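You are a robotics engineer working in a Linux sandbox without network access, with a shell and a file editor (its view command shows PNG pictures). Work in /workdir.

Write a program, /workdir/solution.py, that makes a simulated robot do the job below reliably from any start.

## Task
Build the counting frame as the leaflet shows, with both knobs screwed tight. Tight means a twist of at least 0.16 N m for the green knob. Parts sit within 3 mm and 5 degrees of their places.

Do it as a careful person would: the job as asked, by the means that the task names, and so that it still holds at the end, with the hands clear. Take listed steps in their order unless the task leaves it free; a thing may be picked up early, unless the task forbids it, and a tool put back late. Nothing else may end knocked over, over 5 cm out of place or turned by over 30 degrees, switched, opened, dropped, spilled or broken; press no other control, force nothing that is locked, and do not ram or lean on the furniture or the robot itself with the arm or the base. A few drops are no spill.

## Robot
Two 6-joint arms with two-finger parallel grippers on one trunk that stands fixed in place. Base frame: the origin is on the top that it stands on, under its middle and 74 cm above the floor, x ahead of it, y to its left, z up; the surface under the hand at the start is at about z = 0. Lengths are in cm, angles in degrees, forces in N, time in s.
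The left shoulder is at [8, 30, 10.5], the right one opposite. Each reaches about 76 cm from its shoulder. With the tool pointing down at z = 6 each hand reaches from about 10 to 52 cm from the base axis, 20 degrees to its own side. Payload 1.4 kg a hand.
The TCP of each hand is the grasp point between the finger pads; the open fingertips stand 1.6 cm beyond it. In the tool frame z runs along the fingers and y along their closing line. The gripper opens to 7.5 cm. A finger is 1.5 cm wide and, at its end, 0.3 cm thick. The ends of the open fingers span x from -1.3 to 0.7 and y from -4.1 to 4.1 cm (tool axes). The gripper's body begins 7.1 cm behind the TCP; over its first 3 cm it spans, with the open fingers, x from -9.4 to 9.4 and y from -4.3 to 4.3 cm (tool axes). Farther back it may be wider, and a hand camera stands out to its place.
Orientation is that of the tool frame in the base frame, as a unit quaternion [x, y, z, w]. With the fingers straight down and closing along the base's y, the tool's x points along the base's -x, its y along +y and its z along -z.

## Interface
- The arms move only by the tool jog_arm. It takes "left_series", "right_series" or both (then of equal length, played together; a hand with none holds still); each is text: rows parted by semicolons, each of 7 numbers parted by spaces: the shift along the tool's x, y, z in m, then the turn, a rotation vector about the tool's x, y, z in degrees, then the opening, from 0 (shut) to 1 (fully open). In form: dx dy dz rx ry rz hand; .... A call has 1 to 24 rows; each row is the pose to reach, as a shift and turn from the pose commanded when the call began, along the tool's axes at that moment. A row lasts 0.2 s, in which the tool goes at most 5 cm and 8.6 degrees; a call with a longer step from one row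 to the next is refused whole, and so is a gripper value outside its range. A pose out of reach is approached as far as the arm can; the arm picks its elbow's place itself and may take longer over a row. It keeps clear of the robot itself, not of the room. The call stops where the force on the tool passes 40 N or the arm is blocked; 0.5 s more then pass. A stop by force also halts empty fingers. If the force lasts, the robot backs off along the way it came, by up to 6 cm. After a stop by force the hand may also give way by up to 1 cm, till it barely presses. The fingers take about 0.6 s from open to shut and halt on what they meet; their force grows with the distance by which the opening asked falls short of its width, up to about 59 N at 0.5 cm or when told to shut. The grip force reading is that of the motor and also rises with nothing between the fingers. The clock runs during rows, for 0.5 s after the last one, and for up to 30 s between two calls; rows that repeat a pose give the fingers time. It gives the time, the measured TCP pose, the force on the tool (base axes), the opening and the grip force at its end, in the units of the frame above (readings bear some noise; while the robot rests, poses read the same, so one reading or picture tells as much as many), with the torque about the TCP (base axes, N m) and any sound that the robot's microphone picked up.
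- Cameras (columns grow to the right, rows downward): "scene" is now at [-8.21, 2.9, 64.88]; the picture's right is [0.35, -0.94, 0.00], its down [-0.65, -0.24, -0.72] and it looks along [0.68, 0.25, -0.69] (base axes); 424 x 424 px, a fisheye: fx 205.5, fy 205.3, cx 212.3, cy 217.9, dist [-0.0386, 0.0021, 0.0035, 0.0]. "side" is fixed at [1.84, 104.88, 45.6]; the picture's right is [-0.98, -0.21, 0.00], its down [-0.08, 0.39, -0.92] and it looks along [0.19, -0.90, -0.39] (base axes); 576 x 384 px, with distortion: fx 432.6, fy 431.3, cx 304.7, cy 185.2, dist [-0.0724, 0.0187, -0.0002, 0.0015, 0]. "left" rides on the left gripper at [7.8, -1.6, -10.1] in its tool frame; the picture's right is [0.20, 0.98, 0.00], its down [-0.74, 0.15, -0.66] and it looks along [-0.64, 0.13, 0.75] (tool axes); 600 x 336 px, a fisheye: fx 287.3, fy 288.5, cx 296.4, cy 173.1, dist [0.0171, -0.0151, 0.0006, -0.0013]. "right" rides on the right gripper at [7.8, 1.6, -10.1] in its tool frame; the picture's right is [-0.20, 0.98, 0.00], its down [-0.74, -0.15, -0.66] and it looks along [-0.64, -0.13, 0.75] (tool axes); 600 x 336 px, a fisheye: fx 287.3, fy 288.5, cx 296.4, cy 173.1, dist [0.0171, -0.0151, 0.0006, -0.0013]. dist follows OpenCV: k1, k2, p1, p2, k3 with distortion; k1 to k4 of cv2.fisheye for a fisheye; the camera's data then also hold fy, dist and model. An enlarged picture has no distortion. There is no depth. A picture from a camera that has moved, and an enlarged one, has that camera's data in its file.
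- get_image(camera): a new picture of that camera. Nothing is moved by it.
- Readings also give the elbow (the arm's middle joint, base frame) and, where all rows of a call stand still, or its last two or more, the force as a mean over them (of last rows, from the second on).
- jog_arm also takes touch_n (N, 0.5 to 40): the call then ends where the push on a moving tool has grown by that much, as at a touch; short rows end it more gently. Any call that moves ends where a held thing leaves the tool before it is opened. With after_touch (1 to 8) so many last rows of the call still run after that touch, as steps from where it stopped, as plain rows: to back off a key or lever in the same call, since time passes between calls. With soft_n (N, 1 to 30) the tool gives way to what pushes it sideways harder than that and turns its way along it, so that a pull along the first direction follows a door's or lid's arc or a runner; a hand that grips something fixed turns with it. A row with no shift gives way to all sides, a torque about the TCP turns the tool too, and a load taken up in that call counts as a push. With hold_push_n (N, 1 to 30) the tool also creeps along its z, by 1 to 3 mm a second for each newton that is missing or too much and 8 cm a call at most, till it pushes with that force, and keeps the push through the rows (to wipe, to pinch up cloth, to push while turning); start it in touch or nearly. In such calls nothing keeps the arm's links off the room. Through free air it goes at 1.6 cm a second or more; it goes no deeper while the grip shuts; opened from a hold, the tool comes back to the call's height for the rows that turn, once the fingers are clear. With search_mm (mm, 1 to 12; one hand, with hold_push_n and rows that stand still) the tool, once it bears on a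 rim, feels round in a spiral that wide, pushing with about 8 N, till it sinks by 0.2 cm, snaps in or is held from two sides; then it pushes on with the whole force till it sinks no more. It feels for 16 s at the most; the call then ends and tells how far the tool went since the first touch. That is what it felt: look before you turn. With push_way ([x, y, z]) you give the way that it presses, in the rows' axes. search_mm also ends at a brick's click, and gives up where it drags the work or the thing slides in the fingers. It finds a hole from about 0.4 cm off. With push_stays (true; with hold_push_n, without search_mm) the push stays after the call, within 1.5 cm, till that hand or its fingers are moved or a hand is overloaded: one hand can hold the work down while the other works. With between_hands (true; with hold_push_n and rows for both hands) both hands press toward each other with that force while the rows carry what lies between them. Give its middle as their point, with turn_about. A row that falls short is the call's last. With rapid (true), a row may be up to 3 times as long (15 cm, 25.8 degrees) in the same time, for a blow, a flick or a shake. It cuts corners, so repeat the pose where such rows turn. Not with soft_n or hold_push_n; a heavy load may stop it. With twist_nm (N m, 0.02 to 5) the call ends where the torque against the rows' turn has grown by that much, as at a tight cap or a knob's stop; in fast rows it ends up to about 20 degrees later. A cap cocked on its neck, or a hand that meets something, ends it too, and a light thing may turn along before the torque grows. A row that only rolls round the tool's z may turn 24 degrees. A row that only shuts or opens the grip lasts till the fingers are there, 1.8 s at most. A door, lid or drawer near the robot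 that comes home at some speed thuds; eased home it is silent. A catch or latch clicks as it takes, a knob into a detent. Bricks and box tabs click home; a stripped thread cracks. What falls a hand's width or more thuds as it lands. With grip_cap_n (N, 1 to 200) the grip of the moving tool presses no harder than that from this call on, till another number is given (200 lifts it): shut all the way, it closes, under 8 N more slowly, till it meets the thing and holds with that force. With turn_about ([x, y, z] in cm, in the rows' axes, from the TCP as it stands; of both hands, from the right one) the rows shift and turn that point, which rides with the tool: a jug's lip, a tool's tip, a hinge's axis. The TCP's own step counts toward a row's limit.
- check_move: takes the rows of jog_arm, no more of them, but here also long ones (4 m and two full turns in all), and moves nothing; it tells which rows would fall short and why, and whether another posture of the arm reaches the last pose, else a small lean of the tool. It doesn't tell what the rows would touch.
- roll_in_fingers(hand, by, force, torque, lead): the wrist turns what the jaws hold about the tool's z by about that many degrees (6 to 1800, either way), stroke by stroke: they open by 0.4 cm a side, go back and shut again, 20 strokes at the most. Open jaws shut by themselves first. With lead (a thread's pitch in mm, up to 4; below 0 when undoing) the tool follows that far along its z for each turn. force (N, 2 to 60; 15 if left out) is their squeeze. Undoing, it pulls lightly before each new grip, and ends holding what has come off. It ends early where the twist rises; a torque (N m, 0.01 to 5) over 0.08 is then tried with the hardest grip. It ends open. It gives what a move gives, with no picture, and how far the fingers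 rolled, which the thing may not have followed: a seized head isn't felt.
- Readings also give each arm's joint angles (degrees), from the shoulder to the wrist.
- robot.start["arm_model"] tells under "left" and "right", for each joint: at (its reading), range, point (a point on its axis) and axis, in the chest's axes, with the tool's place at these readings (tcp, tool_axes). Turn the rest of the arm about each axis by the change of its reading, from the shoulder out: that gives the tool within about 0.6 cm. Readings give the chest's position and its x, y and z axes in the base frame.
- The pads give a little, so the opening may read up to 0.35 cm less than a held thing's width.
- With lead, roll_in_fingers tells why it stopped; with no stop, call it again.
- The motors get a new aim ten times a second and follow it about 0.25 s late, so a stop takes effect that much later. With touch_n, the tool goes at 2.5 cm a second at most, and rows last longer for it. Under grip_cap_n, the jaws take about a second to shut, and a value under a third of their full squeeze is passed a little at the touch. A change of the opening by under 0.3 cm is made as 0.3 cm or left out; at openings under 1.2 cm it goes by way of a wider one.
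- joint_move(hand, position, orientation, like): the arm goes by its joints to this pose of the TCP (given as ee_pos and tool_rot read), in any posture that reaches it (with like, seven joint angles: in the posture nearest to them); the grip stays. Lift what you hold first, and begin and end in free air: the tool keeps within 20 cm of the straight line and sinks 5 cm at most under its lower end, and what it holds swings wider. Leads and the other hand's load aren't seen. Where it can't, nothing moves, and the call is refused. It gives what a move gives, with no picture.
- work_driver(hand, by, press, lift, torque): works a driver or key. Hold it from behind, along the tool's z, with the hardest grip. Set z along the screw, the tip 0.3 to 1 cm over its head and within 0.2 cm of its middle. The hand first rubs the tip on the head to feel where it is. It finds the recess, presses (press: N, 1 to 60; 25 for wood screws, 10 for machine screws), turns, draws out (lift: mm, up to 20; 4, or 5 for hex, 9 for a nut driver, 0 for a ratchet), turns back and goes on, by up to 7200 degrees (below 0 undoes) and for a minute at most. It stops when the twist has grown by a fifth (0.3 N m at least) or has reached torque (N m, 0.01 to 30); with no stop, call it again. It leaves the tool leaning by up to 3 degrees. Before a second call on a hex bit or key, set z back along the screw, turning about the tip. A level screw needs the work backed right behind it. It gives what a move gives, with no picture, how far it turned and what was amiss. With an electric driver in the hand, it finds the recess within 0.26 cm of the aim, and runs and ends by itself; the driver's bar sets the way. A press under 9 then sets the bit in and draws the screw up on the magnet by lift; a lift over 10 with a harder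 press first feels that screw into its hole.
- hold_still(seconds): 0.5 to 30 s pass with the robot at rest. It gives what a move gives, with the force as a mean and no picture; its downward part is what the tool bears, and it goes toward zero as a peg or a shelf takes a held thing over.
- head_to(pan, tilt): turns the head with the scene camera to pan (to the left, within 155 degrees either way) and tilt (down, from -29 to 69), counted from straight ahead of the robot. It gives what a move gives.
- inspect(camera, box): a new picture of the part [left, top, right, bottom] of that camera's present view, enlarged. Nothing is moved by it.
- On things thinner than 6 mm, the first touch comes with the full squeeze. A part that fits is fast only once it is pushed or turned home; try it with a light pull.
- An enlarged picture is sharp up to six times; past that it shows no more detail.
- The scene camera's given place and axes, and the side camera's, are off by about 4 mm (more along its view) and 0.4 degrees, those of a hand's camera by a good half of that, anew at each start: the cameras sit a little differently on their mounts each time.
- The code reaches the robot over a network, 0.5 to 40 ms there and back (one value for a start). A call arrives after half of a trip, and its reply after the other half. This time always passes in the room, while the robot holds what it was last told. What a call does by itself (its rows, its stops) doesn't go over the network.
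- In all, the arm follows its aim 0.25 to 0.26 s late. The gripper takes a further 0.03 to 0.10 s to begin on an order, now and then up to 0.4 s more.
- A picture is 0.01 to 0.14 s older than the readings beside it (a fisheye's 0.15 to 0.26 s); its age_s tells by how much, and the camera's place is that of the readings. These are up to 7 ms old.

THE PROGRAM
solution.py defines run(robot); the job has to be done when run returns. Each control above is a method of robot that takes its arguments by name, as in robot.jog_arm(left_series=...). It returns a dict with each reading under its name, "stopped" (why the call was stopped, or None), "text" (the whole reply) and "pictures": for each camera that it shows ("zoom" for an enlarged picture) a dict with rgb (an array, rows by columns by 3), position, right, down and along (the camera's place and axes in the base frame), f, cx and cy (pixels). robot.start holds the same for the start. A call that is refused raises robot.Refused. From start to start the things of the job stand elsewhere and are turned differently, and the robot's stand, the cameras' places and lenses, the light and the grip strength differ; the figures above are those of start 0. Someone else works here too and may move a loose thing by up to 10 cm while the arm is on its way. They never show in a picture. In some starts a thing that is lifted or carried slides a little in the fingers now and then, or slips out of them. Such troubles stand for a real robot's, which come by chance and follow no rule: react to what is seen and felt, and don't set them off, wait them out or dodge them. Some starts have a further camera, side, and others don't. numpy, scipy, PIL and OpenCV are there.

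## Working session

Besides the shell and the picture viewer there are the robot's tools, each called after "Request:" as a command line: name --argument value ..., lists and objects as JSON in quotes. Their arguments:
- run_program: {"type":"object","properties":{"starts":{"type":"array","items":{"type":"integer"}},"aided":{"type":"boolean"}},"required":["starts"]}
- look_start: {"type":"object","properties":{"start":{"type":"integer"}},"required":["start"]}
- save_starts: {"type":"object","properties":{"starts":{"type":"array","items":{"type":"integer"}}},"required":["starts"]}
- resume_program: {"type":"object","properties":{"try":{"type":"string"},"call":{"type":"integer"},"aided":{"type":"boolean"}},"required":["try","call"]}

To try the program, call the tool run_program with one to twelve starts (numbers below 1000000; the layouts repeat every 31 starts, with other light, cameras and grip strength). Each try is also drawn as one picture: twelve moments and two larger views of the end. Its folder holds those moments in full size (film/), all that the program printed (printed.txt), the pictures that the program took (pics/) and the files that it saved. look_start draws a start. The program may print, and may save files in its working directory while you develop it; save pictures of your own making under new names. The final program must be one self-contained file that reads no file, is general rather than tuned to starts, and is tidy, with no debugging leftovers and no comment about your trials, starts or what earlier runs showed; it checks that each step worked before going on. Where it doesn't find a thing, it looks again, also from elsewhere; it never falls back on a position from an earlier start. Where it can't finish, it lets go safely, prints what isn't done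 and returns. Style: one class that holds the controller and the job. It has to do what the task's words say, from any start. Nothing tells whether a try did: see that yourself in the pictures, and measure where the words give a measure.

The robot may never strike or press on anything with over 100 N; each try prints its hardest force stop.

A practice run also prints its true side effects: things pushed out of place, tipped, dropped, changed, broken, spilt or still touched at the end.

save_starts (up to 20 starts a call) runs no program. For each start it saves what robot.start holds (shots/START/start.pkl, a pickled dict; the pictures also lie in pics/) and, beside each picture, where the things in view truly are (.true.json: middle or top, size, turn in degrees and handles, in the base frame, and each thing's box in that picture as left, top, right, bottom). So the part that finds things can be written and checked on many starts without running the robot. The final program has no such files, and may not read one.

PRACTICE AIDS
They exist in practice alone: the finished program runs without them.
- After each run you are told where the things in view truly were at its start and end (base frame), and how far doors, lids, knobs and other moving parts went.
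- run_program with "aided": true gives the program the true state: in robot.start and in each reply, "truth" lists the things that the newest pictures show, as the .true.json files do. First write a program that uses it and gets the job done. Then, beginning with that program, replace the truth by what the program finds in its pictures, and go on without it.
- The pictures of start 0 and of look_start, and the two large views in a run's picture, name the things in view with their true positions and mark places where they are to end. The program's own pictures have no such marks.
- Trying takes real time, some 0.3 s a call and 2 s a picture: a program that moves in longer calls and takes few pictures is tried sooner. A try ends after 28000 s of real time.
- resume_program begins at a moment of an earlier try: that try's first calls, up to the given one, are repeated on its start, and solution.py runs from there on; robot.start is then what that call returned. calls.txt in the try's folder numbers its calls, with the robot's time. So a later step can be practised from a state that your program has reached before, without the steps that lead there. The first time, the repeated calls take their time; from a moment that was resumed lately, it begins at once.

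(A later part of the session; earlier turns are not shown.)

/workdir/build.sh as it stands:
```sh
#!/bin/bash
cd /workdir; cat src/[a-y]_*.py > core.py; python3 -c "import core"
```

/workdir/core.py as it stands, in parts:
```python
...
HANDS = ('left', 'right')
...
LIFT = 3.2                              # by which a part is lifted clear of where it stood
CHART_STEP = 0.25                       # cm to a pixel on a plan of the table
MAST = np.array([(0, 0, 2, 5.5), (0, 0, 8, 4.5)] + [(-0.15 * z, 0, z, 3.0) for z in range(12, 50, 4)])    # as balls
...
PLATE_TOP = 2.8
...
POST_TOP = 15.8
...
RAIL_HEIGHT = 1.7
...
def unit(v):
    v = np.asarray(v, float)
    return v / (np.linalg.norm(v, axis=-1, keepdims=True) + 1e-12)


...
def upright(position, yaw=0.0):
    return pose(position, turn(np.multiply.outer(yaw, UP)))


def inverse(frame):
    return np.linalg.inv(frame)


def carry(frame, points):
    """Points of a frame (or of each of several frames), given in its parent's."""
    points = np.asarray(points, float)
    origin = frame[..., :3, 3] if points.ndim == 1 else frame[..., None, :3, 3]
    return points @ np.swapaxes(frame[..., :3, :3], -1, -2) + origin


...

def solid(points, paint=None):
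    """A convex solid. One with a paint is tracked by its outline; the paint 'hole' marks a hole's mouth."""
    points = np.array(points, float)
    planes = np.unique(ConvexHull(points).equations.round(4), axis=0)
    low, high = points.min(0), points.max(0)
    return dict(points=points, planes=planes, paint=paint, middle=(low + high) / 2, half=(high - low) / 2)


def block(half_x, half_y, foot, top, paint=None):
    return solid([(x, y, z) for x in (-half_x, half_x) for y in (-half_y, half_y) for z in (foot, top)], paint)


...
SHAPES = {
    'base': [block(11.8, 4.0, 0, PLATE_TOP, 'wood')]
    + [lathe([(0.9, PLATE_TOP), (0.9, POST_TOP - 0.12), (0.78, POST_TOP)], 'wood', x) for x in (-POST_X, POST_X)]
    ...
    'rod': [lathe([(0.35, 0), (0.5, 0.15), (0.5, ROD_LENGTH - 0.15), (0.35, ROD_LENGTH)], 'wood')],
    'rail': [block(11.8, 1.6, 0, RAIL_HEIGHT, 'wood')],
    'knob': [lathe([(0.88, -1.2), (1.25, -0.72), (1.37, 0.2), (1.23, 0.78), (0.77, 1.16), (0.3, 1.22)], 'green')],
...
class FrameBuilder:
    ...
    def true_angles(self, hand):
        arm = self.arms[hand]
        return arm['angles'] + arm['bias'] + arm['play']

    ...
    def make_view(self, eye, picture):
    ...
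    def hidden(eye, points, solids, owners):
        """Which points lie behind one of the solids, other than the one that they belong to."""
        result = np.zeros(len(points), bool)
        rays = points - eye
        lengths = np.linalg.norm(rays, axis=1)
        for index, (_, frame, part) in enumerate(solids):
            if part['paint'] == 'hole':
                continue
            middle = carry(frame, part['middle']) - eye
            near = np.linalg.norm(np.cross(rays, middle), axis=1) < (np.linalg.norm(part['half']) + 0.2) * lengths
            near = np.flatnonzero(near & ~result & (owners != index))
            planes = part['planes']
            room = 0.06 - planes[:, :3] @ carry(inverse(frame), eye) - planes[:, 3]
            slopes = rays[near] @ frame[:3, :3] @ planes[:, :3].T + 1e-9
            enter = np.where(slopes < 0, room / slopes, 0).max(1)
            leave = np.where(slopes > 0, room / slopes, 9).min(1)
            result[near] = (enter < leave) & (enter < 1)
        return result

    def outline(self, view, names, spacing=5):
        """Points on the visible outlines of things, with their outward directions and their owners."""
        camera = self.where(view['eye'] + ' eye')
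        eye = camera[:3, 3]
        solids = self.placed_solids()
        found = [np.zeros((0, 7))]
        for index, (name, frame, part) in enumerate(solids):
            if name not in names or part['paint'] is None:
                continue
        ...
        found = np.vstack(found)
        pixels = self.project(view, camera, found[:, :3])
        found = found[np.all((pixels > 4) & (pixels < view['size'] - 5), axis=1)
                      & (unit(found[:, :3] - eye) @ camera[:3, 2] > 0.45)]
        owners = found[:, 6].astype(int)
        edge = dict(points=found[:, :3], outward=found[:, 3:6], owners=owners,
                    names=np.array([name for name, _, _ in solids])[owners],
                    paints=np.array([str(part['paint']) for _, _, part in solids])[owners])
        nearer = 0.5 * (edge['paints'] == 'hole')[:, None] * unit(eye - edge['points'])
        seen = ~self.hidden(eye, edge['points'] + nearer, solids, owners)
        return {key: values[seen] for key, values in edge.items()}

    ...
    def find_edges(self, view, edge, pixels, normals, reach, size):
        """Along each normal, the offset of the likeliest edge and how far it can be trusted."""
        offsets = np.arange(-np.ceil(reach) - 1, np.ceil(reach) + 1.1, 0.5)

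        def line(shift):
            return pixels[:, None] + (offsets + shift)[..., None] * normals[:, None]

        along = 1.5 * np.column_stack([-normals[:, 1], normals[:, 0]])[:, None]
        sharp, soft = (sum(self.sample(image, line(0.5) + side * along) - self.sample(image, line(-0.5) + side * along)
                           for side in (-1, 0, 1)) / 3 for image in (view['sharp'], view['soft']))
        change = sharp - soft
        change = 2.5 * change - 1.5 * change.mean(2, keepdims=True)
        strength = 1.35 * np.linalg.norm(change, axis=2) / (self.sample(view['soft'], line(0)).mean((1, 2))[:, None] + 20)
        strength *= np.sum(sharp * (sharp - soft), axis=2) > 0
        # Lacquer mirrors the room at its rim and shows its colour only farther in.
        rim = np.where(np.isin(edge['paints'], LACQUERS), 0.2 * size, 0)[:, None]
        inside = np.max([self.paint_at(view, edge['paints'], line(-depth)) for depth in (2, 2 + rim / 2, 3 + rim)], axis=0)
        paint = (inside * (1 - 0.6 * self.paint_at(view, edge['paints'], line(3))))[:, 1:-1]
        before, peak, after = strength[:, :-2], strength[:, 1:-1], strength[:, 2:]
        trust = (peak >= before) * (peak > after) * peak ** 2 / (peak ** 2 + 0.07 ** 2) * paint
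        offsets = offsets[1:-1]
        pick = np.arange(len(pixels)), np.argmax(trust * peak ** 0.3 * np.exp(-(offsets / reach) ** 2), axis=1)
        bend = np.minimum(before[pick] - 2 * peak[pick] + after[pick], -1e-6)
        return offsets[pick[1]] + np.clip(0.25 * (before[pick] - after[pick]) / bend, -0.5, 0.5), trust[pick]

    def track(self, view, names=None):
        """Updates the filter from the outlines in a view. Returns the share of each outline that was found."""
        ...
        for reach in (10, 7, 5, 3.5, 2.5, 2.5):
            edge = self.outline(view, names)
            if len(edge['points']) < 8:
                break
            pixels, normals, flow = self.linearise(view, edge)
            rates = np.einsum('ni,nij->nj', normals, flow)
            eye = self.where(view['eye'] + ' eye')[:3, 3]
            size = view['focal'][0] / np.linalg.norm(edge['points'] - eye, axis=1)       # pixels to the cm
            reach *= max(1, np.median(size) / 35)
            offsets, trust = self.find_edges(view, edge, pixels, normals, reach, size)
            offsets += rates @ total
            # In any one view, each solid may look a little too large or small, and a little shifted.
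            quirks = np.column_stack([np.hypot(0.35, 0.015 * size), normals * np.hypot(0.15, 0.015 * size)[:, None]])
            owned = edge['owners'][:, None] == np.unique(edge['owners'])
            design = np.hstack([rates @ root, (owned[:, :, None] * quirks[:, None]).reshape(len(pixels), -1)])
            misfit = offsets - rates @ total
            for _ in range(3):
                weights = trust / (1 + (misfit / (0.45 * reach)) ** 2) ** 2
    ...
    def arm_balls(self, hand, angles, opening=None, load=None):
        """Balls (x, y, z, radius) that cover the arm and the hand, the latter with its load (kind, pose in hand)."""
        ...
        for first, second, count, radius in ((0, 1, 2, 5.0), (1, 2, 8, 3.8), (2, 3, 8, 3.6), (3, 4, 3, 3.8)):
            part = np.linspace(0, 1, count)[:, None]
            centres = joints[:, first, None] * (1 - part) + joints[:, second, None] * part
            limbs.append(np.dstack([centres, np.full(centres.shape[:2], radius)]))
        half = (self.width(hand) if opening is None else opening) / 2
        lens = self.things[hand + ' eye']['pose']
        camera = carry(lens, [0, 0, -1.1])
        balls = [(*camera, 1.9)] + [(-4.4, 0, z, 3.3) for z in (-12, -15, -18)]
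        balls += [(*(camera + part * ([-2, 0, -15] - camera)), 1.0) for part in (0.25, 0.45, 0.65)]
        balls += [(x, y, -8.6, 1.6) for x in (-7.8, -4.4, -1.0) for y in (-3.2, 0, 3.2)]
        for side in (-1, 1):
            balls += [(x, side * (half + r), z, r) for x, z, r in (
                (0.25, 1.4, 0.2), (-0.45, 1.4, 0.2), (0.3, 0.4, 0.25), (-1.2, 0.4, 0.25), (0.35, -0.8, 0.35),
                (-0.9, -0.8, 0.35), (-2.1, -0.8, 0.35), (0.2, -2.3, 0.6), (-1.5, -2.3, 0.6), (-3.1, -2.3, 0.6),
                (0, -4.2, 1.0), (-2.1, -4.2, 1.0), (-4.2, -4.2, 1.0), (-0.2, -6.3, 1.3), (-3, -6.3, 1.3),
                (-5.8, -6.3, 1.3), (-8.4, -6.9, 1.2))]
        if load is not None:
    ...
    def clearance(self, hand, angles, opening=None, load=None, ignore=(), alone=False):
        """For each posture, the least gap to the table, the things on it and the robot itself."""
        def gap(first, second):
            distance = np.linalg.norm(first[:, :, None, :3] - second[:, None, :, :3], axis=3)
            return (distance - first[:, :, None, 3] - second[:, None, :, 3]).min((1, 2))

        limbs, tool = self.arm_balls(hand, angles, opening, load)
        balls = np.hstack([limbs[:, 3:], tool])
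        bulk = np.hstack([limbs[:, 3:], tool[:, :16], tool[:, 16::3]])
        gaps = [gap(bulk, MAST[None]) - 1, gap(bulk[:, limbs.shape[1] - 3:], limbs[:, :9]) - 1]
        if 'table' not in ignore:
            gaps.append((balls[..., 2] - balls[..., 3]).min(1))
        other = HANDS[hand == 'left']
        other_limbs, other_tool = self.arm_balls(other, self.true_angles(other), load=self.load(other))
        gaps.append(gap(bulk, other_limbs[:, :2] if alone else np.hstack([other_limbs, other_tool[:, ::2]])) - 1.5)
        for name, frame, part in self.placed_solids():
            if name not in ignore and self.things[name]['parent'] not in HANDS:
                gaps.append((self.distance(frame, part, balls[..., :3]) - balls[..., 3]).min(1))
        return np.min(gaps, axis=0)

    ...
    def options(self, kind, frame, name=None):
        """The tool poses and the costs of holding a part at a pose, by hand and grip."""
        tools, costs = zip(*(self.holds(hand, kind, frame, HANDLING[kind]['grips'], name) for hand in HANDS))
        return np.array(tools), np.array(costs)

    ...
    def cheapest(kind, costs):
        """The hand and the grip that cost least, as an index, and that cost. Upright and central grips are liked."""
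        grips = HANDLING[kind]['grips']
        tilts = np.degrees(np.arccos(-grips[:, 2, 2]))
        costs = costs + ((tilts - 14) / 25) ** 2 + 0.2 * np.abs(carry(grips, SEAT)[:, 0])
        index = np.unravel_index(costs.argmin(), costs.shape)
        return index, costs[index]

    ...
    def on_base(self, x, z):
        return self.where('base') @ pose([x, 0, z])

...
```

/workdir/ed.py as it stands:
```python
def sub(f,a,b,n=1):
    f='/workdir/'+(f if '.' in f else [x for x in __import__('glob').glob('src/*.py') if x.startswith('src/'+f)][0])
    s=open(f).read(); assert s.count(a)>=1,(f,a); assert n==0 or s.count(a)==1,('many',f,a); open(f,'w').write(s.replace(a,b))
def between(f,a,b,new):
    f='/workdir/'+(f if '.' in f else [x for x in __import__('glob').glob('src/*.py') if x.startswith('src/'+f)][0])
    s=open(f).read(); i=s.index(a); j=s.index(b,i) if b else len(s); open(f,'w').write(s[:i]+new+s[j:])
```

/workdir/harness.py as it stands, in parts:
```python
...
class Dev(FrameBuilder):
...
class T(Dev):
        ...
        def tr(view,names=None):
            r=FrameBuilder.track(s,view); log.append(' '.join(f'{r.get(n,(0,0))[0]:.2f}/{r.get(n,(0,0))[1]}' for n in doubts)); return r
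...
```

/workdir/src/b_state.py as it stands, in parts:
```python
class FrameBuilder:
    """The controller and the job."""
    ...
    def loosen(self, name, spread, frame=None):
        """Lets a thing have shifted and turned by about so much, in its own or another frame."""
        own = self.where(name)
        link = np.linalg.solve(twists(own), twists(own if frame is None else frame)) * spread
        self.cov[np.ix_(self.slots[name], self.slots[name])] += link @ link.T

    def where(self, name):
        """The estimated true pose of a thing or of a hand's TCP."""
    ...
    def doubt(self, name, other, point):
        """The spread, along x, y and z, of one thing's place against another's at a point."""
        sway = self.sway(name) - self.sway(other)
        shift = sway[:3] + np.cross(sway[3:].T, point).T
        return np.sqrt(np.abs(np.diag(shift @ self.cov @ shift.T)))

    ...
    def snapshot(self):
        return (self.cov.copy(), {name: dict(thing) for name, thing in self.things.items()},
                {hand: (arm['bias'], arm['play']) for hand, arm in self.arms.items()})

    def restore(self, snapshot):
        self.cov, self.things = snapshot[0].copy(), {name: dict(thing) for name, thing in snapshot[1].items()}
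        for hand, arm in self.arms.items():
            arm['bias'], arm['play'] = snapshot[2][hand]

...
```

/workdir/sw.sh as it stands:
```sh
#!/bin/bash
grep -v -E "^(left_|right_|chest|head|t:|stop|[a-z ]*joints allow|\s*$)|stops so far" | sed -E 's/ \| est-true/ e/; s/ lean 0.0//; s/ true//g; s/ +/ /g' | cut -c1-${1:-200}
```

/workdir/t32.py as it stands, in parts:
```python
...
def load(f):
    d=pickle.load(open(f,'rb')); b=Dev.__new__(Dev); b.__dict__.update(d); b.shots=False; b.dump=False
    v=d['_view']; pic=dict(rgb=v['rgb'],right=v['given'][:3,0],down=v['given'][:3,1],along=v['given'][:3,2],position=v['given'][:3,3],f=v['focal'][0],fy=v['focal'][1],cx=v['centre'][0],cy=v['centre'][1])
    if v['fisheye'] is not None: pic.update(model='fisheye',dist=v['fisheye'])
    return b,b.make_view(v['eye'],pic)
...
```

View /tmp/a.png

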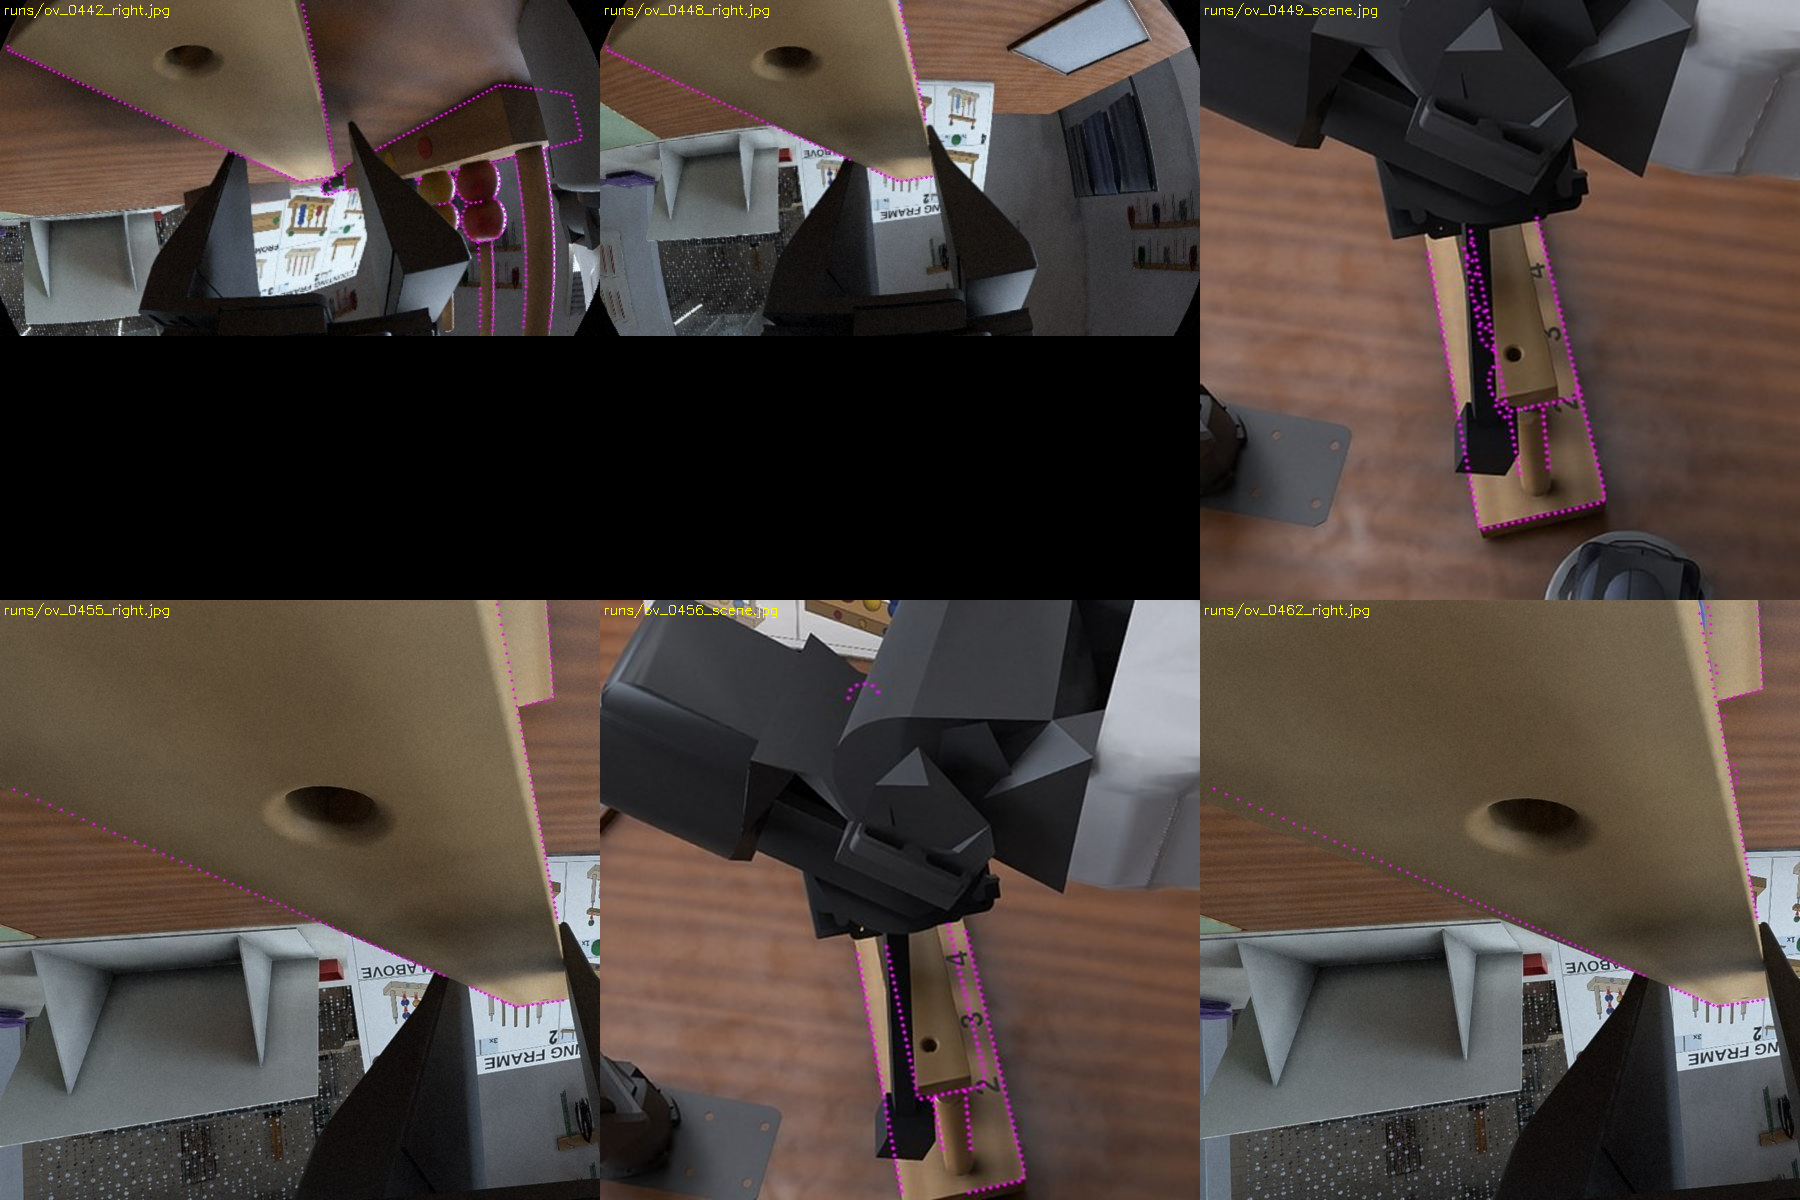

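```bash
cd /workdir; cat t32.py | head -30; for r in runs/022_start0 runs/028_start10 runs/028_start3 runs/029_start1 runs/029_start4 runs/029_start17; do echo $r; awk '/== fit_rail/,/== start_knob/' $r/printed.txt | grep -E "APPROACH|taken|confirm.*'base'|poised|nod short|travel (left|right) \[" | ./sw.sh 150; done
```

```text
from harness import *
import glob
def load(f):
    d=pickle.load(open(f,'rb')); b=Dev.__new__(Dev); b.__dict__.update(d); b.shots=False; b.dump=False
    v=d['_view']; pic=dict(rgb=v['rgb'],right=v['given'][:3,0],down=v['given'][:3,1],along=v['given'][:3,2],position=v['given'][:3,3],f=v['focal'][0],fy=v['focal'][1],cx=v['centre'][0],cy=v['centre'][1])
    if v['fisheye'] is not None: pic.update(model='fisheye',dist=v['fisheye'])
    return b,b.make_view(v['eye'],pic)
if __name__=='__main__':
  for n in (94,131,161,197,226,259,290,325,355,386,420,458,492,531,763):
    b,v=load(f'runs/022_start0/tr_{n:04d}.pkl')
    new=b.fitted()[-1]; ck=pickle.load(open(f'runs/022_start0/ck_{max(c for c in (57,94,131,161,197,226,259,290,325,355,386,420,458,492,725) if c<n)}.pkl','rb'))
    new=[k for k in b.fitted() if ck['things'][k]['parent']!='base'][0]
    s=b.snapshot(); sup=b.track(v); out=f'{n} {new} {np.round(sup.get(new,(0,0)),2)}'
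    k=b.things[new]['kind']
    if k in COLOURS:
        b.restore(s); b.put('ph',k,pose([0,0,2.6])@b.things[new]['pose'],[.1,.1,.05,0,0,0],'base'); out+=f' phantom {np.round(b.track(v).get("ph",(0,0)),2)}'
    print(out)
runs/022_start0
APPROACH left rail [37.57 21.47 1.99] tilt 27
 [459] travel left [ 0.08 0.08 -0.08] rot [0.4 0.2 0.2] [ 8. 3. 116. 47. 68. -69.] 1.9
 [464] nod short -0.16 F [4.4, 0.6, -1.0] rail: [37.8, 20.9, 0.9] yaw -75.0 tilt 0 e [-0.07 -0.03 -0.05]
 [468] taken: width 3.12 grip [ 0.54 -0.01 2. ] rail: [37.6, 20.9, 3.7] yaw -75.0 tilt 1 e [ 0.2 -0.04 -0.03] lean 0.5
 [470] travel left [-0.32 0.43 -0.47] rot [2. 1. 0.1] [ 64. 8. 72. 77. 73. -43.] 4.9
 [471] confirm ['rail', 'base'] 0.53/72 0.89/11 | 0.53/72 0.88/11 | 0.53/72 0.89/11 [-0.02 -0.01 0.04] [ 0.06 -0. 0. ]
 [486] poised rail: [19.9, -1.1, 20.1] yaw -106.0 tilt 1 e [-0.12 -0.01 -0.02] lean 1.0 | base est-true [-0.09 -0.06 -0. ]
 [487] nod short 0.10 F [-1.5, 2.9, -1.3] rail: [20.0, -1.3, 18.7] yaw -106.0 tilt 1 e [-0.07 -0.05 -0.02] lean 1.8
runs/028_start10
APPROACH right rail [ 41.48 -10.57 1.99] tilt 27
 [436] travel right [ 0.16 -0.04 0.32] rot [ 0.4 -0.3 -0.1] [ 24. 15. 103. 39. 75. -33.] 3.8
 [444] taken: width 3.13 grip [0.58 0.02 2.23] rail: [41.4, -10.2, 3.6] yaw 59.0 tilt 1 e [ 0.22 -0.08 -0.01] lean 1.3
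 [445] travel right [-0.14 -0.1 -0.06] rot [-0.1 0.6 -0.2] [ 59. -10. 91. 72. 88. -4.] 3.3
 [446] confirm right ['rail', 'base'] 0.64/71 0.88/12 | 0.75/72 0.88/12 | 0.64/71 0.88/12 [ 0.03 0.02 -0.07] [ 0.01 -0.01 -0. ]
 [447] confirm scene ['base'] 0.72/199 | 0.72/199 [ 0.01 -0.01 0. ]
 [459] poised rail: [20.0, -5.8, 20.2] yaw 62.0 tilt 1 e [ 0.07 0.05 -0.04] lean 1.3 | base est-true [ 0.14 0.04 -0. ]
 [460] nod short 0.09 F [-2.9, -3.6, -1.8] rail: [20.1, -5.5, 18.7] yaw 62.0 tilt 2 e [ 0.21 -0. -0.02] lean 2.2
runs/028_start3
APPROACH right rail [41.28 -3.7 1.99] tilt 27
 [376] travel right [0.14 0.06 0.15] rot [ 0.4 -0.3 0. ] [ 30. 29. 82. 55. 68. -57.] 5.0
 [384] taken: width 3.15 grip [0.37 0.01 2.15] rail: [41.6, -2.9, 3.9] yaw -88.0 tilt 1 e [-0.22 -0.27 -0.05] lean 0.8
 [385] travel right [-0.17 -0.06 0.12] rot [-0.4 -0.2 -0.1] [ 45. 9. 72. 78. 75. -34.] 3.7
 [386] confirm right ['rail', 'base'] 0.55/72 0.63/10 | 0.53/76 0.63/10 | 0.56/72 0.64/10 [ 0.06 -0. 0.03] [-0.03 -0.01 0. ]
 [387] confirm scene ['base'] 0.59/229 | 0.59/229 [ 0.09 -0.04 0. ]
 [398] poised rail: [28.8, -3.2, 20.2] yaw -96.0 tilt 2 e [-0.25 -0.13 0.03] lean 1.5 | base est-true [-0.23 -0.12 0. ]
 [399] nod short 0.14 F [-4.1, -2.9, -2.7] rail: [29.0, -3.0, 18.5] yaw -96.0 tilt 2 e [-0.2 -0.14 0.05] lean 1.8
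runs/029_start1
APPROACH right rail [28.41 23.05 1.89] tilt 35
 [429] travel right [-0.29 0.42 0.47] rot [ 0.8 -0.1 0.7] [ 63. 46. 59. 43. 73. -21.] 8.0
 [434] nod short -0.29 F [-5.2, -11.4, 0.0] rail: [28.5, 23.9, 0.9] yaw 89.0 tilt 0 e [-0.08 -0.13 -0.05]
 [438] taken: width 3.13 grip [1.24 0.02 2.06] rail: [28.6, 23.6, 3.6] yaw 88.0 tilt 1 e [ 0.02 -0.15 -0.02] lean 0.9
 [439] travel right [-0.01 -0.03 -0.18] rot [-0.4 0.2 0.1] [ 70. 19. 61. 68. 72. -23.] 3.0
 [440] confirm right ['rail', 'base'] 0.44/71 0.47/4 | 0.42/76 0.47/3 | 0.44/71 0.62/4 [ 0.03 -0.04 -0.08] [-0.01 0.03 -0. ]
 [441] confirm scene ['base'] 0.55/193 | 0.55/193 [0.09 0.01 0. ]
 [454] poised rail: [17.0, 12.3, 19.8] yaw 98.0 tilt 1 e [-0.03 -0.11 0.02] lean 0.6 | base est-true [ 0.01 -0.08 -0. ]
 [455] nod short 0.16 F [-1.0, -5.1, -2.9] rail: [17.0, 12.5, 18.6] yaw 98.0 tilt 1 e [-0.03 -0.05 -0.01] lean 1.3
runs/029_start4
APPROACH right rail [37.4 18.98 1.79] tilt 43
 [413] travel right [-0.36 0.2 -0.19] rot [0.3 0.1 0.7] [ 50. 43. 68. 34. 62. -32.] 4.8
 [419] nod short 0.47 F [-2.9, -3.1, 2.1] rail: [37.2, 24.8, 0.9] yaw -89.0 tilt 0 e [ 0.06 -0.02 -0.05]
 [423] taken: width 3.17 grip [-2.94 -0.03 5.33] rail: [36.8, 24.5, 3.4] yaw -89.0 tilt 1 e [ 0.16 0.04 -0.02] lean 1.5
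 [424] travel right [-0.07 -0.05 0.13] rot [ 0.1 -0.6 -0.1] [ 64. 42. 29. 72. 67. -28.] 4.3
 [425] confirm right ['rail', 'base'] 0.56/75 0.53/25 | 0.56/75 0.54/25 | 0.56/75 0.56/24 [-0.04 0.14 0.1 ] [ 0.02 -0.02 0. ]
 [440] poised rail: [23.1, 24.6, 20.8] yaw -79.0 tilt 1 e [ 0.02 0.01 -0.02] lean 1.2 | base est-true [ 0.05 -0.02 -0. ]
 [441] nod short 0.31 F [-0.9, -3.0, 1.5] rail: [23.2, 24.8, 18.8] yaw -79.0 tilt 1 e [ 0.03 0.03 -0.11] lean 0.9
runs/029_start17
APPROACH right rail [27.61 -1.01 1.89] tilt 35
 [441] travel right [ 0.04 -0.12 0.07] rot [-0. 0.2 -0.1] [ 42. 4. 118. 35. 60. -49.] 3.6
 [449] taken: width 3.15 grip [ 4.55 -0.05 -0.85] rail: [28.1, -5.2, 3.9] yaw -83.0 tilt 1 e [-0.11 -0.22 -0.19] lean 1.2
 [451] travel right [-0.21 -0. -0.04] rot [0.1 0.7 0.2] [ 79. -8. 90. 80. 118. 58.] 5.8
 [452] confirm right ['rail', 'base'] 0.64/72 0.00/0 | 0.65/71 0.00/0 | 0.64/72 0.00/0 [ 0.08 0.14 -0.03] [ 0. -0. -0.]
 [453] confirm scene ['base'] 0.60/104 | 0.60/104 [ 0.03 -0.02 -0. ]
 [465] poised rail: [11.7, -6.0, 20.0] yaw -163.0 tilt 1 e [-0.12 -0.09 0.03] lean 1.6 | base est-true [-0.21 -0.09 -0. ]
 [466] nod short -0.05 F [-1.0, -4.3, -3.5] rail: [11.8, -5.7, 18.5] yaw -163.0 tilt 3 e [-0.08 -0.01 -0.11] lean 2.9
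```

```bash
cd /workdir; cat > t33.py <<'E'
from t32 import *
R='runs/029_start28'
log=pickle.load(open(R+'/log.pkl','rb'))
def truth(n,key):
    t=[x for k,_,_,r in log if k<=n and r.get('truth') for x in r['truth'] if key in x['name']][-1]; return t
for n in (415,417,427,431,437,442,445,448,449,454,455,456):
    try: b,v=load(f'{R}/tr_{n:04d}.pkl')
    except FileNotFoundError: continue
    t=truth(n,'base'); tr=truth(n,'rail')
    print(n,v['eye'],'base err',carry(b.where('base'),[0,0,9.3])-t['centre'],'sd',b.doubt('base',None,b.where('base')[:3,3]),'vs scene',b.doubt('base','scene eye',b.where('base')[:3,3]),'rail err',carry(b.where('rail'),[0,0,.85])-tr['centre'],'sd rail-base',b.doubt('rail','base',b.where('rail')[:3,3]))
b,v=load(f'{R}/tr_0449.pkl'); s=b.snapshot(); a=b.where('base')[:3,3]
for moved in (None,'base'):
  for k in range(3):
    b.restore(s)
    if moved: b.loosen('base',NUDGE)
    sup=FrameBuilder.track(b,v); print(moved,{k:np.round(x,2) for k,x in sup.items()},b.where('base')[:3,3]-a)
E
python3 t33.py
```

```text
415 left base err [ 0.27  0.3  -0.  ] sd [0.18 0.17 0.  ] vs scene [0.1  0.1  0.03] rail err [ 0.52  0.29 -0.05] sd rail-base [0.19 0.16 0.  ]
417 left base err [ 0.23  0.31 -0.  ] sd [0.15 0.14 0.  ] vs scene [0.04 0.04 0.03] rail err [ 0.52  0.29 -0.05] sd rail-base [0.08 0.05 0.  ]
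427 left base err [ 0.23  0.31 -0.  ] sd [0.15 0.14 0.  ] vs scene [0.04 0.04 0.03] rail err [-0.04  0.36  0.08] sd rail-base [0.18 0.14 0.12]
431 left base err [ 0.21  0.33 -0.  ] sd [0.15 0.14 0.  ] vs scene [0.04 0.03 0.03] rail err [ 0.13  0.21 -0.05] sd rail-base [0.35 0.33 0.03]
437 right base err [ 0.23  0.33 -0.  ] sd [0.13 0.12 0.  ] vs scene [0.04 0.03 0.03] rail err [ 0.1   0.24 -0.05] sd rail-base [0.09 0.09 0.03]
442 right base err [ 0.24  0.35 -0.  ] sd [0.13 0.12 0.  ] vs scene [0.04 0.03 0.03] rail err [ 0.07  0.22 -0.08] sd rail-base [0.05 0.05 0.02]
445 right base err [ 0.24  0.35 -0.  ] sd [0.13 0.12 0.  ] vs scene [0.04 0.03 0.03] rail err [0.12 0.26 0.06] sd rail-base [0.1  0.14 0.13]
448 right base err [ 0.24  0.34 -0.  ] sd [0.16 0.16 0.  ] vs scene [0.11 0.1  0.03] rail err [-0.21  0.21 -0.06] sd rail-base [0.23 0.27 0.24]
449 scene base err [ 0.24  0.34 -0.  ] sd [0.16 0.16 0.  ] vs scene [0.11 0.1  0.03] rail err [-0.22  0.2  -0.06] sd rail-base [0.22 0.27 0.24]
454 right base err [ 0.92  0.58 -0.  ] sd [0.13 0.12 0.  ] vs scene [0.04 0.02 0.03] rail err [ 0.63 -0.34  0.38] sd rail-base [0.14 0.1  0.2 ]
455 right base err [ 0.92  0.58 -0.  ] sd [0.13 0.12 0.  ] vs scene [0.04 0.02 0.03] rail err [ 0.63 -0.34  0.38] sd rail-base [0.14 0.1  0.2 ]
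456 scene base err [ 0.93  0.57 -0.  ] sd [0.13 0.12 0.  ] vs scene [0.04 0.02 0.03] rail err [ 0.29 -0.11  0.66] sd rail-base [0.1  0.07 0.11]
None {'base': array([ 0.51, 90.  ]), 'yellow 1': array([0., 4.]), 'blue 2': array([0., 3.]), 'yellow 3': array([0., 7.]), 'red 2': array([0., 7.]), 'yellow 2': array([0., 5.]), 'blue 3': array([0., 1.]), 'rail': array([ 0.34, 62.  ]), 'blue 1': array([0., 3.]), 'red 1': array([0., 3.])} [0.69 0.24 0.  ]
None {'base': array([ 0.5, 90. ]), 'yellow 1': array([0., 4.]), 'blue 2': array([0., 3.]), 'yellow 3': array([0., 7.]), 'red 2': array([0., 7.]), 'yellow 2': array([0., 5.]), 'blue 3': array([0., 1.]), 'rail': array([ 0.34, 62.  ]), 'blue 1': array([0., 3.]), 'red 1': array([0., 3.])} [0.68 0.24 0.  ]
None {'base': array([ 0.5, 90. ]), 'yellow 1': array([0., 4.]), 'blue 2': array([0., 3.]), 'yellow 3': array([0., 7.]), 'red 2': array([0., 7.]), 'yellow 2': array([0., 5.]), 'blue 3': array([0., 1.]), 'rail': array([ 0.34, 62.  ]), 'blue 1': array([0., 3.]), 'red 1': array([0., 3.])} [0.68 0.24 0.  ]
base {'rail': array([ 0.27, 61.  ]), 'base': array([  0.57, 112.  ]), 'red 1': array([0., 1.])} [0.77 0.27 0.  ]
base {'base': array([ 0.6, 83. ]), 'yellow 1': array([0., 4.]), 'blue 2': array([0., 2.]), 'yellow 3': array([0., 7.]), 'red 2': array([0., 7.]), 'yellow 2': array([0., 5.]), 'rail': array([ 0.29, 61.  ]), 'blue 1': array([0., 1.]), 'red 1': array([0., 3.])} [ 0.81  0.27 -0.  ]
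base {'base': array([ 0.58, 91.  ]), 'yellow 1': array([0., 4.]), 'blue 2': array([0., 3.]), 'yellow 3': array([0., 7.]), 'red 2': array([0., 7.]), 'yellow 2': array([0., 5.]), 'blue 3': array([0., 1.]), 'rail': array([ 0.33, 61.  ]), 'blue 1': array([0., 3.]), 'red 1': array([0., 3.])} [0.83 0.28 0.  ]
```

```bash
cd /workdir; cp core.py core_old.py; cat > /tmp/e.py <<'E'
from ed import *
sub('a','''def solid(points, paint=None):
    """A convex solid. One with a paint is tracked by its outline; the paint 'hole' marks a hole's mouth."""''','''def solid(points, paint=None):
    """A convex solid. One with a paint is tracked by its outline; a flat one is a face of another, or a hole's mouth."""''')
sub('a','''    return dict(points=points, planes=planes, paint=paint, middle=(low + high) / 2, half=(high - low) / 2)''','''    return dict(points=points, planes=planes, paint=paint, middle=(low + high) / 2, half=(high - low) / 2,
                flat=high[2] - low[2] < 0.05)''')
sub('a',"""[block(11.8, 4.0, 0, PLATE_TOP, 'wood')]""","""[block(11.8, 4.0, foot, PLATE_TOP, 'wood') for foot in (0, PLATE_TOP - 0.02)]""")
sub('a',"""[block(11.8, 1.6, 0, RAIL_HEIGHT, 'wood')]""","""[block(11.8, 1.6, foot, RAIL_HEIGHT, 'wood') for foot in (0, RAIL_HEIGHT - 0.02)]""")
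sub('d',"if part['paint'] == 'hole':","if part['flat']:")
sub('d','''        nearer = 0.5 * (edge['paints'] == 'hole')[:, None] * unit(eye - edge['points'])
        seen = ~self.hidden(eye, edge['points'] + nearer, solids, owners)
''','''        nearer = 0.5 * np.array([part['flat'] for _, _, part in solids])[owners, None] * unit(eye - edge['points'])
        seen = ~self.hidden(eye, edge['points'] + nearer, solids, owners) & ~self.behind_arms(eye, edge['points'])
''')
sub('d','''    def outline(self, view, names, spacing=5):''','''    def behind_arms(self, eye, points):
        """Which points lie behind an arm or the body of a hand."""
        balls = np.vstack([np.hstack([limbs, tool[:, :BODY_BALLS]])[0]
                           for limbs, tool in (self.arm_balls(hand, self.true_angles(hand)) for hand in HANDS)])
        centres, radii = balls[:, :3] - eye, balls[:, 3]
        squares, along = np.sum(centres ** 2, axis=1), unit(points - eye) @ centres.T
        between = (along > 0) & (along < np.linalg.norm(points - eye, axis=1)[:, None]) & (squares > (radii + 3) ** 2)
        return np.any(between & (squares - along ** 2 < radii ** 2), axis=1)

    def outline(self, view, names, spacing=5):''')
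sub('e',"for part in (0.25, 0.45, 0.65)]","for part in np.linspace(0.2, 0.7, 6)]")
sub('e',"tool[:, :16], tool[:, 16::3]","tool[:, :BODY_BALLS], tool[:, BODY_BALLS::3]")
sub('a',"CHART_STEP =","BODY_BALLS = 19                         # of the balls that cover a hand, the first so many cover all but its fingers\nCHART_STEP =")
E
PYTHONPATH=. python3 /tmp/e.py; ./build.sh; cp core.py core_b.py
cat > /tmp/e.py <<'E'
from ed import *
sub('d',"offsets = np.arange(-np.ceil(reach) - 1, np.ceil(reach) + 1.1, 0.5)","offsets = np.arange(-np.ceil(reach.max()) - 1, np.ceil(reach.max()) + 1.1, 0.5)")
sub('d',"np.exp(-(offsets / reach) ** 2), axis=1)","np.exp(-(offsets / reach[:, None]) ** 2), axis=1)")
sub('d',"            reach *= max(1, np.median(size) / 35)\n","            scale = max(1, np.median(size) / 35)\n            reach = np.clip(3 * np.linalg.norm(rates @ root, axis=1), 2.5 * scale, reach * scale)\n")
E
PYTHONPATH=. python3 /tmp/e.py; ./build.sh; cp core.py core_c.py
cat > t34.py <<'E'
"""single-step tracker test: how far do things jump when the prior is right / loosened and disturbed"""
import sys,glob,pickle,importlib,time,numpy as np
np.set_printoptions(precision=2,suppress=True,linewidth=170)
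def load(C,f):
    d=pickle.load(open(f,'rb')); b=C.FrameBuilder.__new__(C.FrameBuilder); b.__dict__.update(d)
    v=d['_view']; pic=dict(rgb=v['rgb'],right=v['given'][:3,0],down=v['given'][:3,1],along=v['given'][:3,2],position=v['given'][:3,3],f=v['focal'][0],fy=v['focal'][1],cx=v['centre'][0],cy=v['centre'][1])
    if v['fisheye'] is not None: pic.update(model='fisheye',dist=v['fisheye'])
    return b,b.make_view(v['eye'],pic)
def files(runs):
    out=[]
    for r in runs:
        for f in sorted(glob.glob(f'runs/{r}/tr_*.pkl')):
            n=int(f[-8:-4])
            if r=='029_start28' and n>449: continue
            d=pickle.load(open(f,'rb'))
            if '_doubts' in d and 'base' in d['_doubts'] or d['_view']['eye']=='scene' and any(a['held'] for a in d['arms'].values()): out.append(f)
    return out
if __name__=='__main__':
    C=importlib.import_module(sys.argv[1])
    try: fs=pickle.load(open('/tmp/fs.pkl','rb'))
    except Exception: fs=files(['029_start28','029_start17','029_start1','029_start4','028_start10','028_start3']); pickle.dump(fs,open('/tmp/fs.pkl','wb'))
    fs=fs[::3]+['runs/029_start28/tr_0449.pkl']; res=[]; t0=time.time()
    for f in fs:
        b,v=load(C,f); rng=np.random.default_rng(int(f[-8:-4])); s=b.snapshot(); held=[a['held'] for a in b.arms.values() if a['held']]
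        def rel():
            return C.inverse(b.where(v['eye']+' eye'))@b.where('base'), (C.inverse(b.where('base'))@b.where(held[0]))[:3,3] if held else np.zeros(3)
        def dist(a,c): return np.linalg.norm(C.carry(a,[[-9.8,0,10],[9.8,0,10]])-C.carry(c,[[-9.8,0,10],[9.8,0,10]]),axis=1).max()
        r0=rel(); sup=b.track(v); r1=rel(); b.restore(s)
        b.things['base']['pose']=b.things['base']['pose']@C.upright([*rng.normal(size=2)*.6,0],rng.normal()*2); b.loosen('base',C.NUDGE); sup2=b.track(v); r2=rel()
        res.append((f,v['eye']=='scene',dist(r0[0],r1[0]),np.linalg.norm(r0[1]-r1[1]),dist(r1[0],r2[0]),*sup.get('base',(0,0)),*sup2.get('base',(0,0))))
    pickle.dump(res,open(f'/tmp/res_{sys.argv[1]}.pkl','wb'))
    a=np.array([r[1:] for r in res],float)
    for sc in(0,1):
        x=a[(a[:,0]==sc)&(a[:,5]>=20)]; print(sys.argv[1],'scene' if sc else 'hand',len(x),'jump',np.percentile(x[:,1],[50,90,100]),'held',np.percentile(x[:,2],[50,90,100]),'disturbed',np.percentile(x[:,3],[50,75,90,100]),'>.3:',(x[:,3]>.3).sum(),'support',np.percentile(x[:,4],[0,10,50]),np.median(x[:,5]))
    print(res[-1],time.time()-t0)
E
export OMP_NUM_THREADS=1 OPENBLAS_NUM_THREADS=1; python3 t34.py core_old; (python3 t34.py core_b & python3 t34.py core_c; wait)
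```

```text
core_old hand 65 jump [0.17 0.41 1.01] held [0.09 0.33 0.95] disturbed [0.01 0.02 0.03 0.13] >.3: 0 support [0.5  0.55 0.64] 76.0
core_old scene 63 jump [0.01 0.09 0.7 ] held [0.01 0.15 0.97] disturbed [0.01 0.02 0.04 0.68] >.3: 1 support [0.36 0.51 0.7 ] 149.0
('runs/029_start28/tr_0449.pkl', True, np.float64(0.6978380820240231), np.float64(0.9684840544554365), np.float64(0.11178527354234903), 0.506135026996502, 90, 0.5812577340072296, 90) 47.71980166435242
core_b hand 66 jump [0.16 0.41 1.01] held [0.09 0.33 0.95] disturbed [0.01 0.01 0.03 0.12] >.3: 0 support [0.48 0.58 0.66] 89.5
core_b scene 63 jump [0.02 0.1  0.18] held [0.01 0.15 0.39] disturbed [0.01 0.02 0.04 0.74] >.3: 2 support [0.49 0.61 0.71] 245.0
('runs/029_start28/tr_0449.pkl', True, np.float64(0.1140651111872825), np.float64(0.14980311662210447), np.float64(0.7408689054311512), 0.6219586606970224, 171, 0.5764631397479892, 164) 61.32981872558594
core_c hand 66 jump [0.16 0.41 1.01] held [0.09 0.33 0.95] disturbed [0.01 0.01 0.03 0.12] >.3: 0 support [0.48 0.58 0.66] 89.5
core_c scene 63 jump [0.01 0.09 0.15] held [0.01 0.15 0.39] disturbed [0.01 0.02 0.04 0.74] >.3: 2 support [0.49 0.61 0.7 ] 245.0
('runs/029_start28/tr_0449.pkl', True, np.float64(0.11408495960419168), np.float64(0.1515170492440509), np.float64(0.7411047993380617), 0.6221862781577944, 171, 0.5765368514141825, 164) 63.20148277282715
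```

```bash
cd /workdir; cat > /tmp/e.py <<'E'
from ed import *
sub('d',"reach = np.clip(3 * np.linalg.norm(rates @ root, axis=1), 2.5 * scale, reach * scale)","reach = np.minimum(np.maximum(4 * np.linalg.norm(rates @ root, axis=1), 3.5 * scale), reach * scale)")
E
PYTHONPATH=. python3 /tmp/e.py; ./build.sh; cat > t35.py <<'E'
from t32 import *
def ck(f):
    d=pickle.load(open(f,'rb')); b=Dev.__new__(Dev); b.__dict__.update(d); b.shots=False; b.dump=False; return b
if __name__=='__main__':
  b=ck('runs/029_start28/ck_415.pkl')
  c=b.options('rail',b.on_base(0,POST_TOP+.3))[1]; print(c.reshape(2,3,5)); print(b.cheapest('rail',c))
  t=b.options('rail',b.where('rail'),'rail')[1]; print(t.reshape(2,3,5))
E
python3 t35.py; grep -n -m12 -E "SURVEY|travel|shift_base" runs/029_start1/printed.txt | cut -c1-150; grep -A22 -m1 SURVEY runs/029_start1/printed.txt | ./sw.sh 120 | head -20; python3 - <<'E'
import pickle
log=pickle.load(open('/workdir/runs/029_start1/log.pkl','rb'))
print([(n,name,r.get('t')) for n,name,k,r in log[:60]])
E
```

```text
[[[ inf  inf  inf  inf  inf]
  [ inf  inf  inf  inf  inf]
  [ inf  inf  inf  inf  inf]]

 [[ inf  inf  inf 1.93 0.78]
  [ inf  inf  inf  inf  inf]
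  [ inf  inf  inf 2.44 3.15]]]
((np.int64(1), np.int64(4)), np.float64(2.1216194827808637))
[[[0.01 0.01 0.02 0.04 0.08]
  [0.16 3.05  inf  inf  inf]
  [0.01 0.01 0.01 0.01 0.01]]

 [[ inf  inf  inf  inf  inf]
  [ inf  inf  inf  inf  inf]
  [ inf  inf  inf  inf  inf]]]
8:  [9] travel left  [-140.   15.   62.   80.   90.    0.] 3.2
9:  [11] travel right  [-140.   16.   61.   81.   90.   -0.] 3.9
17:  [23] travel left  [-0.  0. 62. 84. 90. -1.] 4.7
20:  [27] travel left  [-140.   15.   61.   80.   91.    0.] 3.2
21:  [29] travel right  [ 0.  0. 62. 84. 89.  0.] 3.4
24:  [33] travel right  [-140.   15.   61.   80.   90.   -0.] 3.6
25:  [35] travel left  [-40.   0.  62.  84.  89.  -0.] 2.8
28:  [39] travel left  [-140.   15.   62.   80.   90.    0.] 2.9
29:  [41] travel right  [-40.   0.  62.  84.  89.   0.] 2.8
32:  [45] travel right  [-140.   15.   62.   79.   90.   -0.] 2.8
33:  [47] travel left  [35.  0. 63. 84. 89. -0.] 3.5
36:  [51] travel left  [-140.   15.   62.   81.   90.   -1.] 3.7
SURVEY wanting []
 base: [17.5, 23.6, 9.3] yaw -86.0 tilt 0 e [-0.55 -0.21 -0. ]
 rail: [28.5, 23.9, 0.9] yaw 89.0 tilt 0 e [-0.53 -0.24 -0.05]
 rod 1: [31.4, 0.6, 8.5] yaw -74.0 tilt 0 e [-0.1 -0.27 0.01] lean 3.3
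 rod 2: [33.9, -8.0, 8.5] yaw -74.0 tilt 0 e [-0.09 -0.44 -0.09] lean 2.7
 rod 3: [32.7, -3.7, 8.5] yaw -74.0 tilt 0 e [-0.12 -0.36 0.02] lean 3.8
 red 1: [30.5, 50.5, 1.8] yaw -85.0 tilt 0 e [-0.48 -0.25 0. ]
 yellow 1: [23.6, 56.3, 1.8] yaw -85.0 tilt 0 e [-0.52 -0.17 0. ]
 yellow 2: [37.5, 44.7, 1.8] yaw -85.0 tilt 0 e [-0.54 -0.27 0. ]
 yellow 3: [29.9, 56.9, 1.8] yaw -85.0 tilt 0 e [-0.46 -0.24 0. ]
 blue 1: [24.2, 49.9, 1.8] yaw -85.0 tilt 0 e [-0.54 -0.2 0. ]
 blue 2: [31.1, 44.1, 1.8] yaw -85.0 tilt 0 e [-0.52 -0.24 0. ]
 blue 3: [36.9, 51.1, 1.8] yaw -85.0 tilt 0 e [-0.52 -0.31 0. ]
 blue 4: [36.3, 57.5, 1.8] yaw -85.0 tilt 0 e [-0.48 -0.27 0. ]
 knob 1: [36.6, 9.9, 1.2] yaw -61.0 tilt 0 e [-0.59 -0.34 0. ]
 knob 2: [52.2, -11.1, 1.2] yaw 126.0 tilt 0 e [-0.64 -0.41 0. ]
 red 2: [24.7, 43.5, 1.8] yaw -85.0 tilt 0 e [-0.51 -0.23 0. ]
== shift_base() real 88: call 58 t=127.2
APPROACH right base [17.5 13.02 13.2 ] tilt 26
 [61] travel right [-0.45 0.27 0.09] rot [0.6 1. 0.9] [73. 22. 69. 64. 86. 0.] 11.6
[(1, 'get_image', None), (2, 'jog_arm', 2.0), (3, 'jog_arm', 3.5), (4, 'get_image', None), (5, 'jog_arm', 5.2), (6, 'jog_arm', 6.7), (7, 'jog_arm', 8.3), (8, 'jog_arm', 13.7), (9, 'jog_arm', 14.6), (10, 'jog_arm', 20.0), (11, 'jog_arm', 22.7), (12, 'head_to', 24.0), (13, 'hold_still', 25.0), (14, 'get_image', None), (15, 'get_image', None), (16, 'inspect', None), (17, 'inspect', None), (18, 'inspect', None), (19, 'inspect', None), (20, 'inspect', None), (21, 'inspect', None), (22, 'jog_arm', 35.8), (23, 'jog_arm', 38.3), (24, 'get_image', None), (25, 'get_image', None), (26, 'jog_arm', 44.0), (27, 'jog_arm', 46.5), (28, 'jog_arm', 51.9), (29, 'jog_arm', 54.5), (30, 'get_image', None), (31, 'get_image', None), (32, 'jog_arm', 60.1), (33, 'jog_arm', 62.7), (34, 'jog_arm',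 68.0), (35, 'jog_arm', 69.0), (36, 'get_image', None), (37, 'get_image', None), (38, 'jog_arm', 74.7), (39, 'jog_arm', 75.6), (40, 'jog_arm', 81.1), (41, 'jog_arm', 82.0), (42, 'get_image', None), (43, 'get_image', None), (44, 'jog_arm', 87.7), (45, 'jog_arm', 88.7), (46, 'jog_arm', 94.0), (47, 'jog_arm', 98.0), (48, 'get_image', None), (49, 'get_image', None), (50, 'jog_arm', 103.8), (51, 'jog_arm', 107.8), (52, 'jog_arm', 113.2), (53, 'jog_arm', 117.1), (54, 'get_image', None), (55, 'get_image', None), (56, 'jog_arm', 123.2), (57, 'jog_arm', 127.2), (58, 'inspect', None), (59, 'jog_arm', 155.6), (60, 'jog_arm', 161.0)]
```

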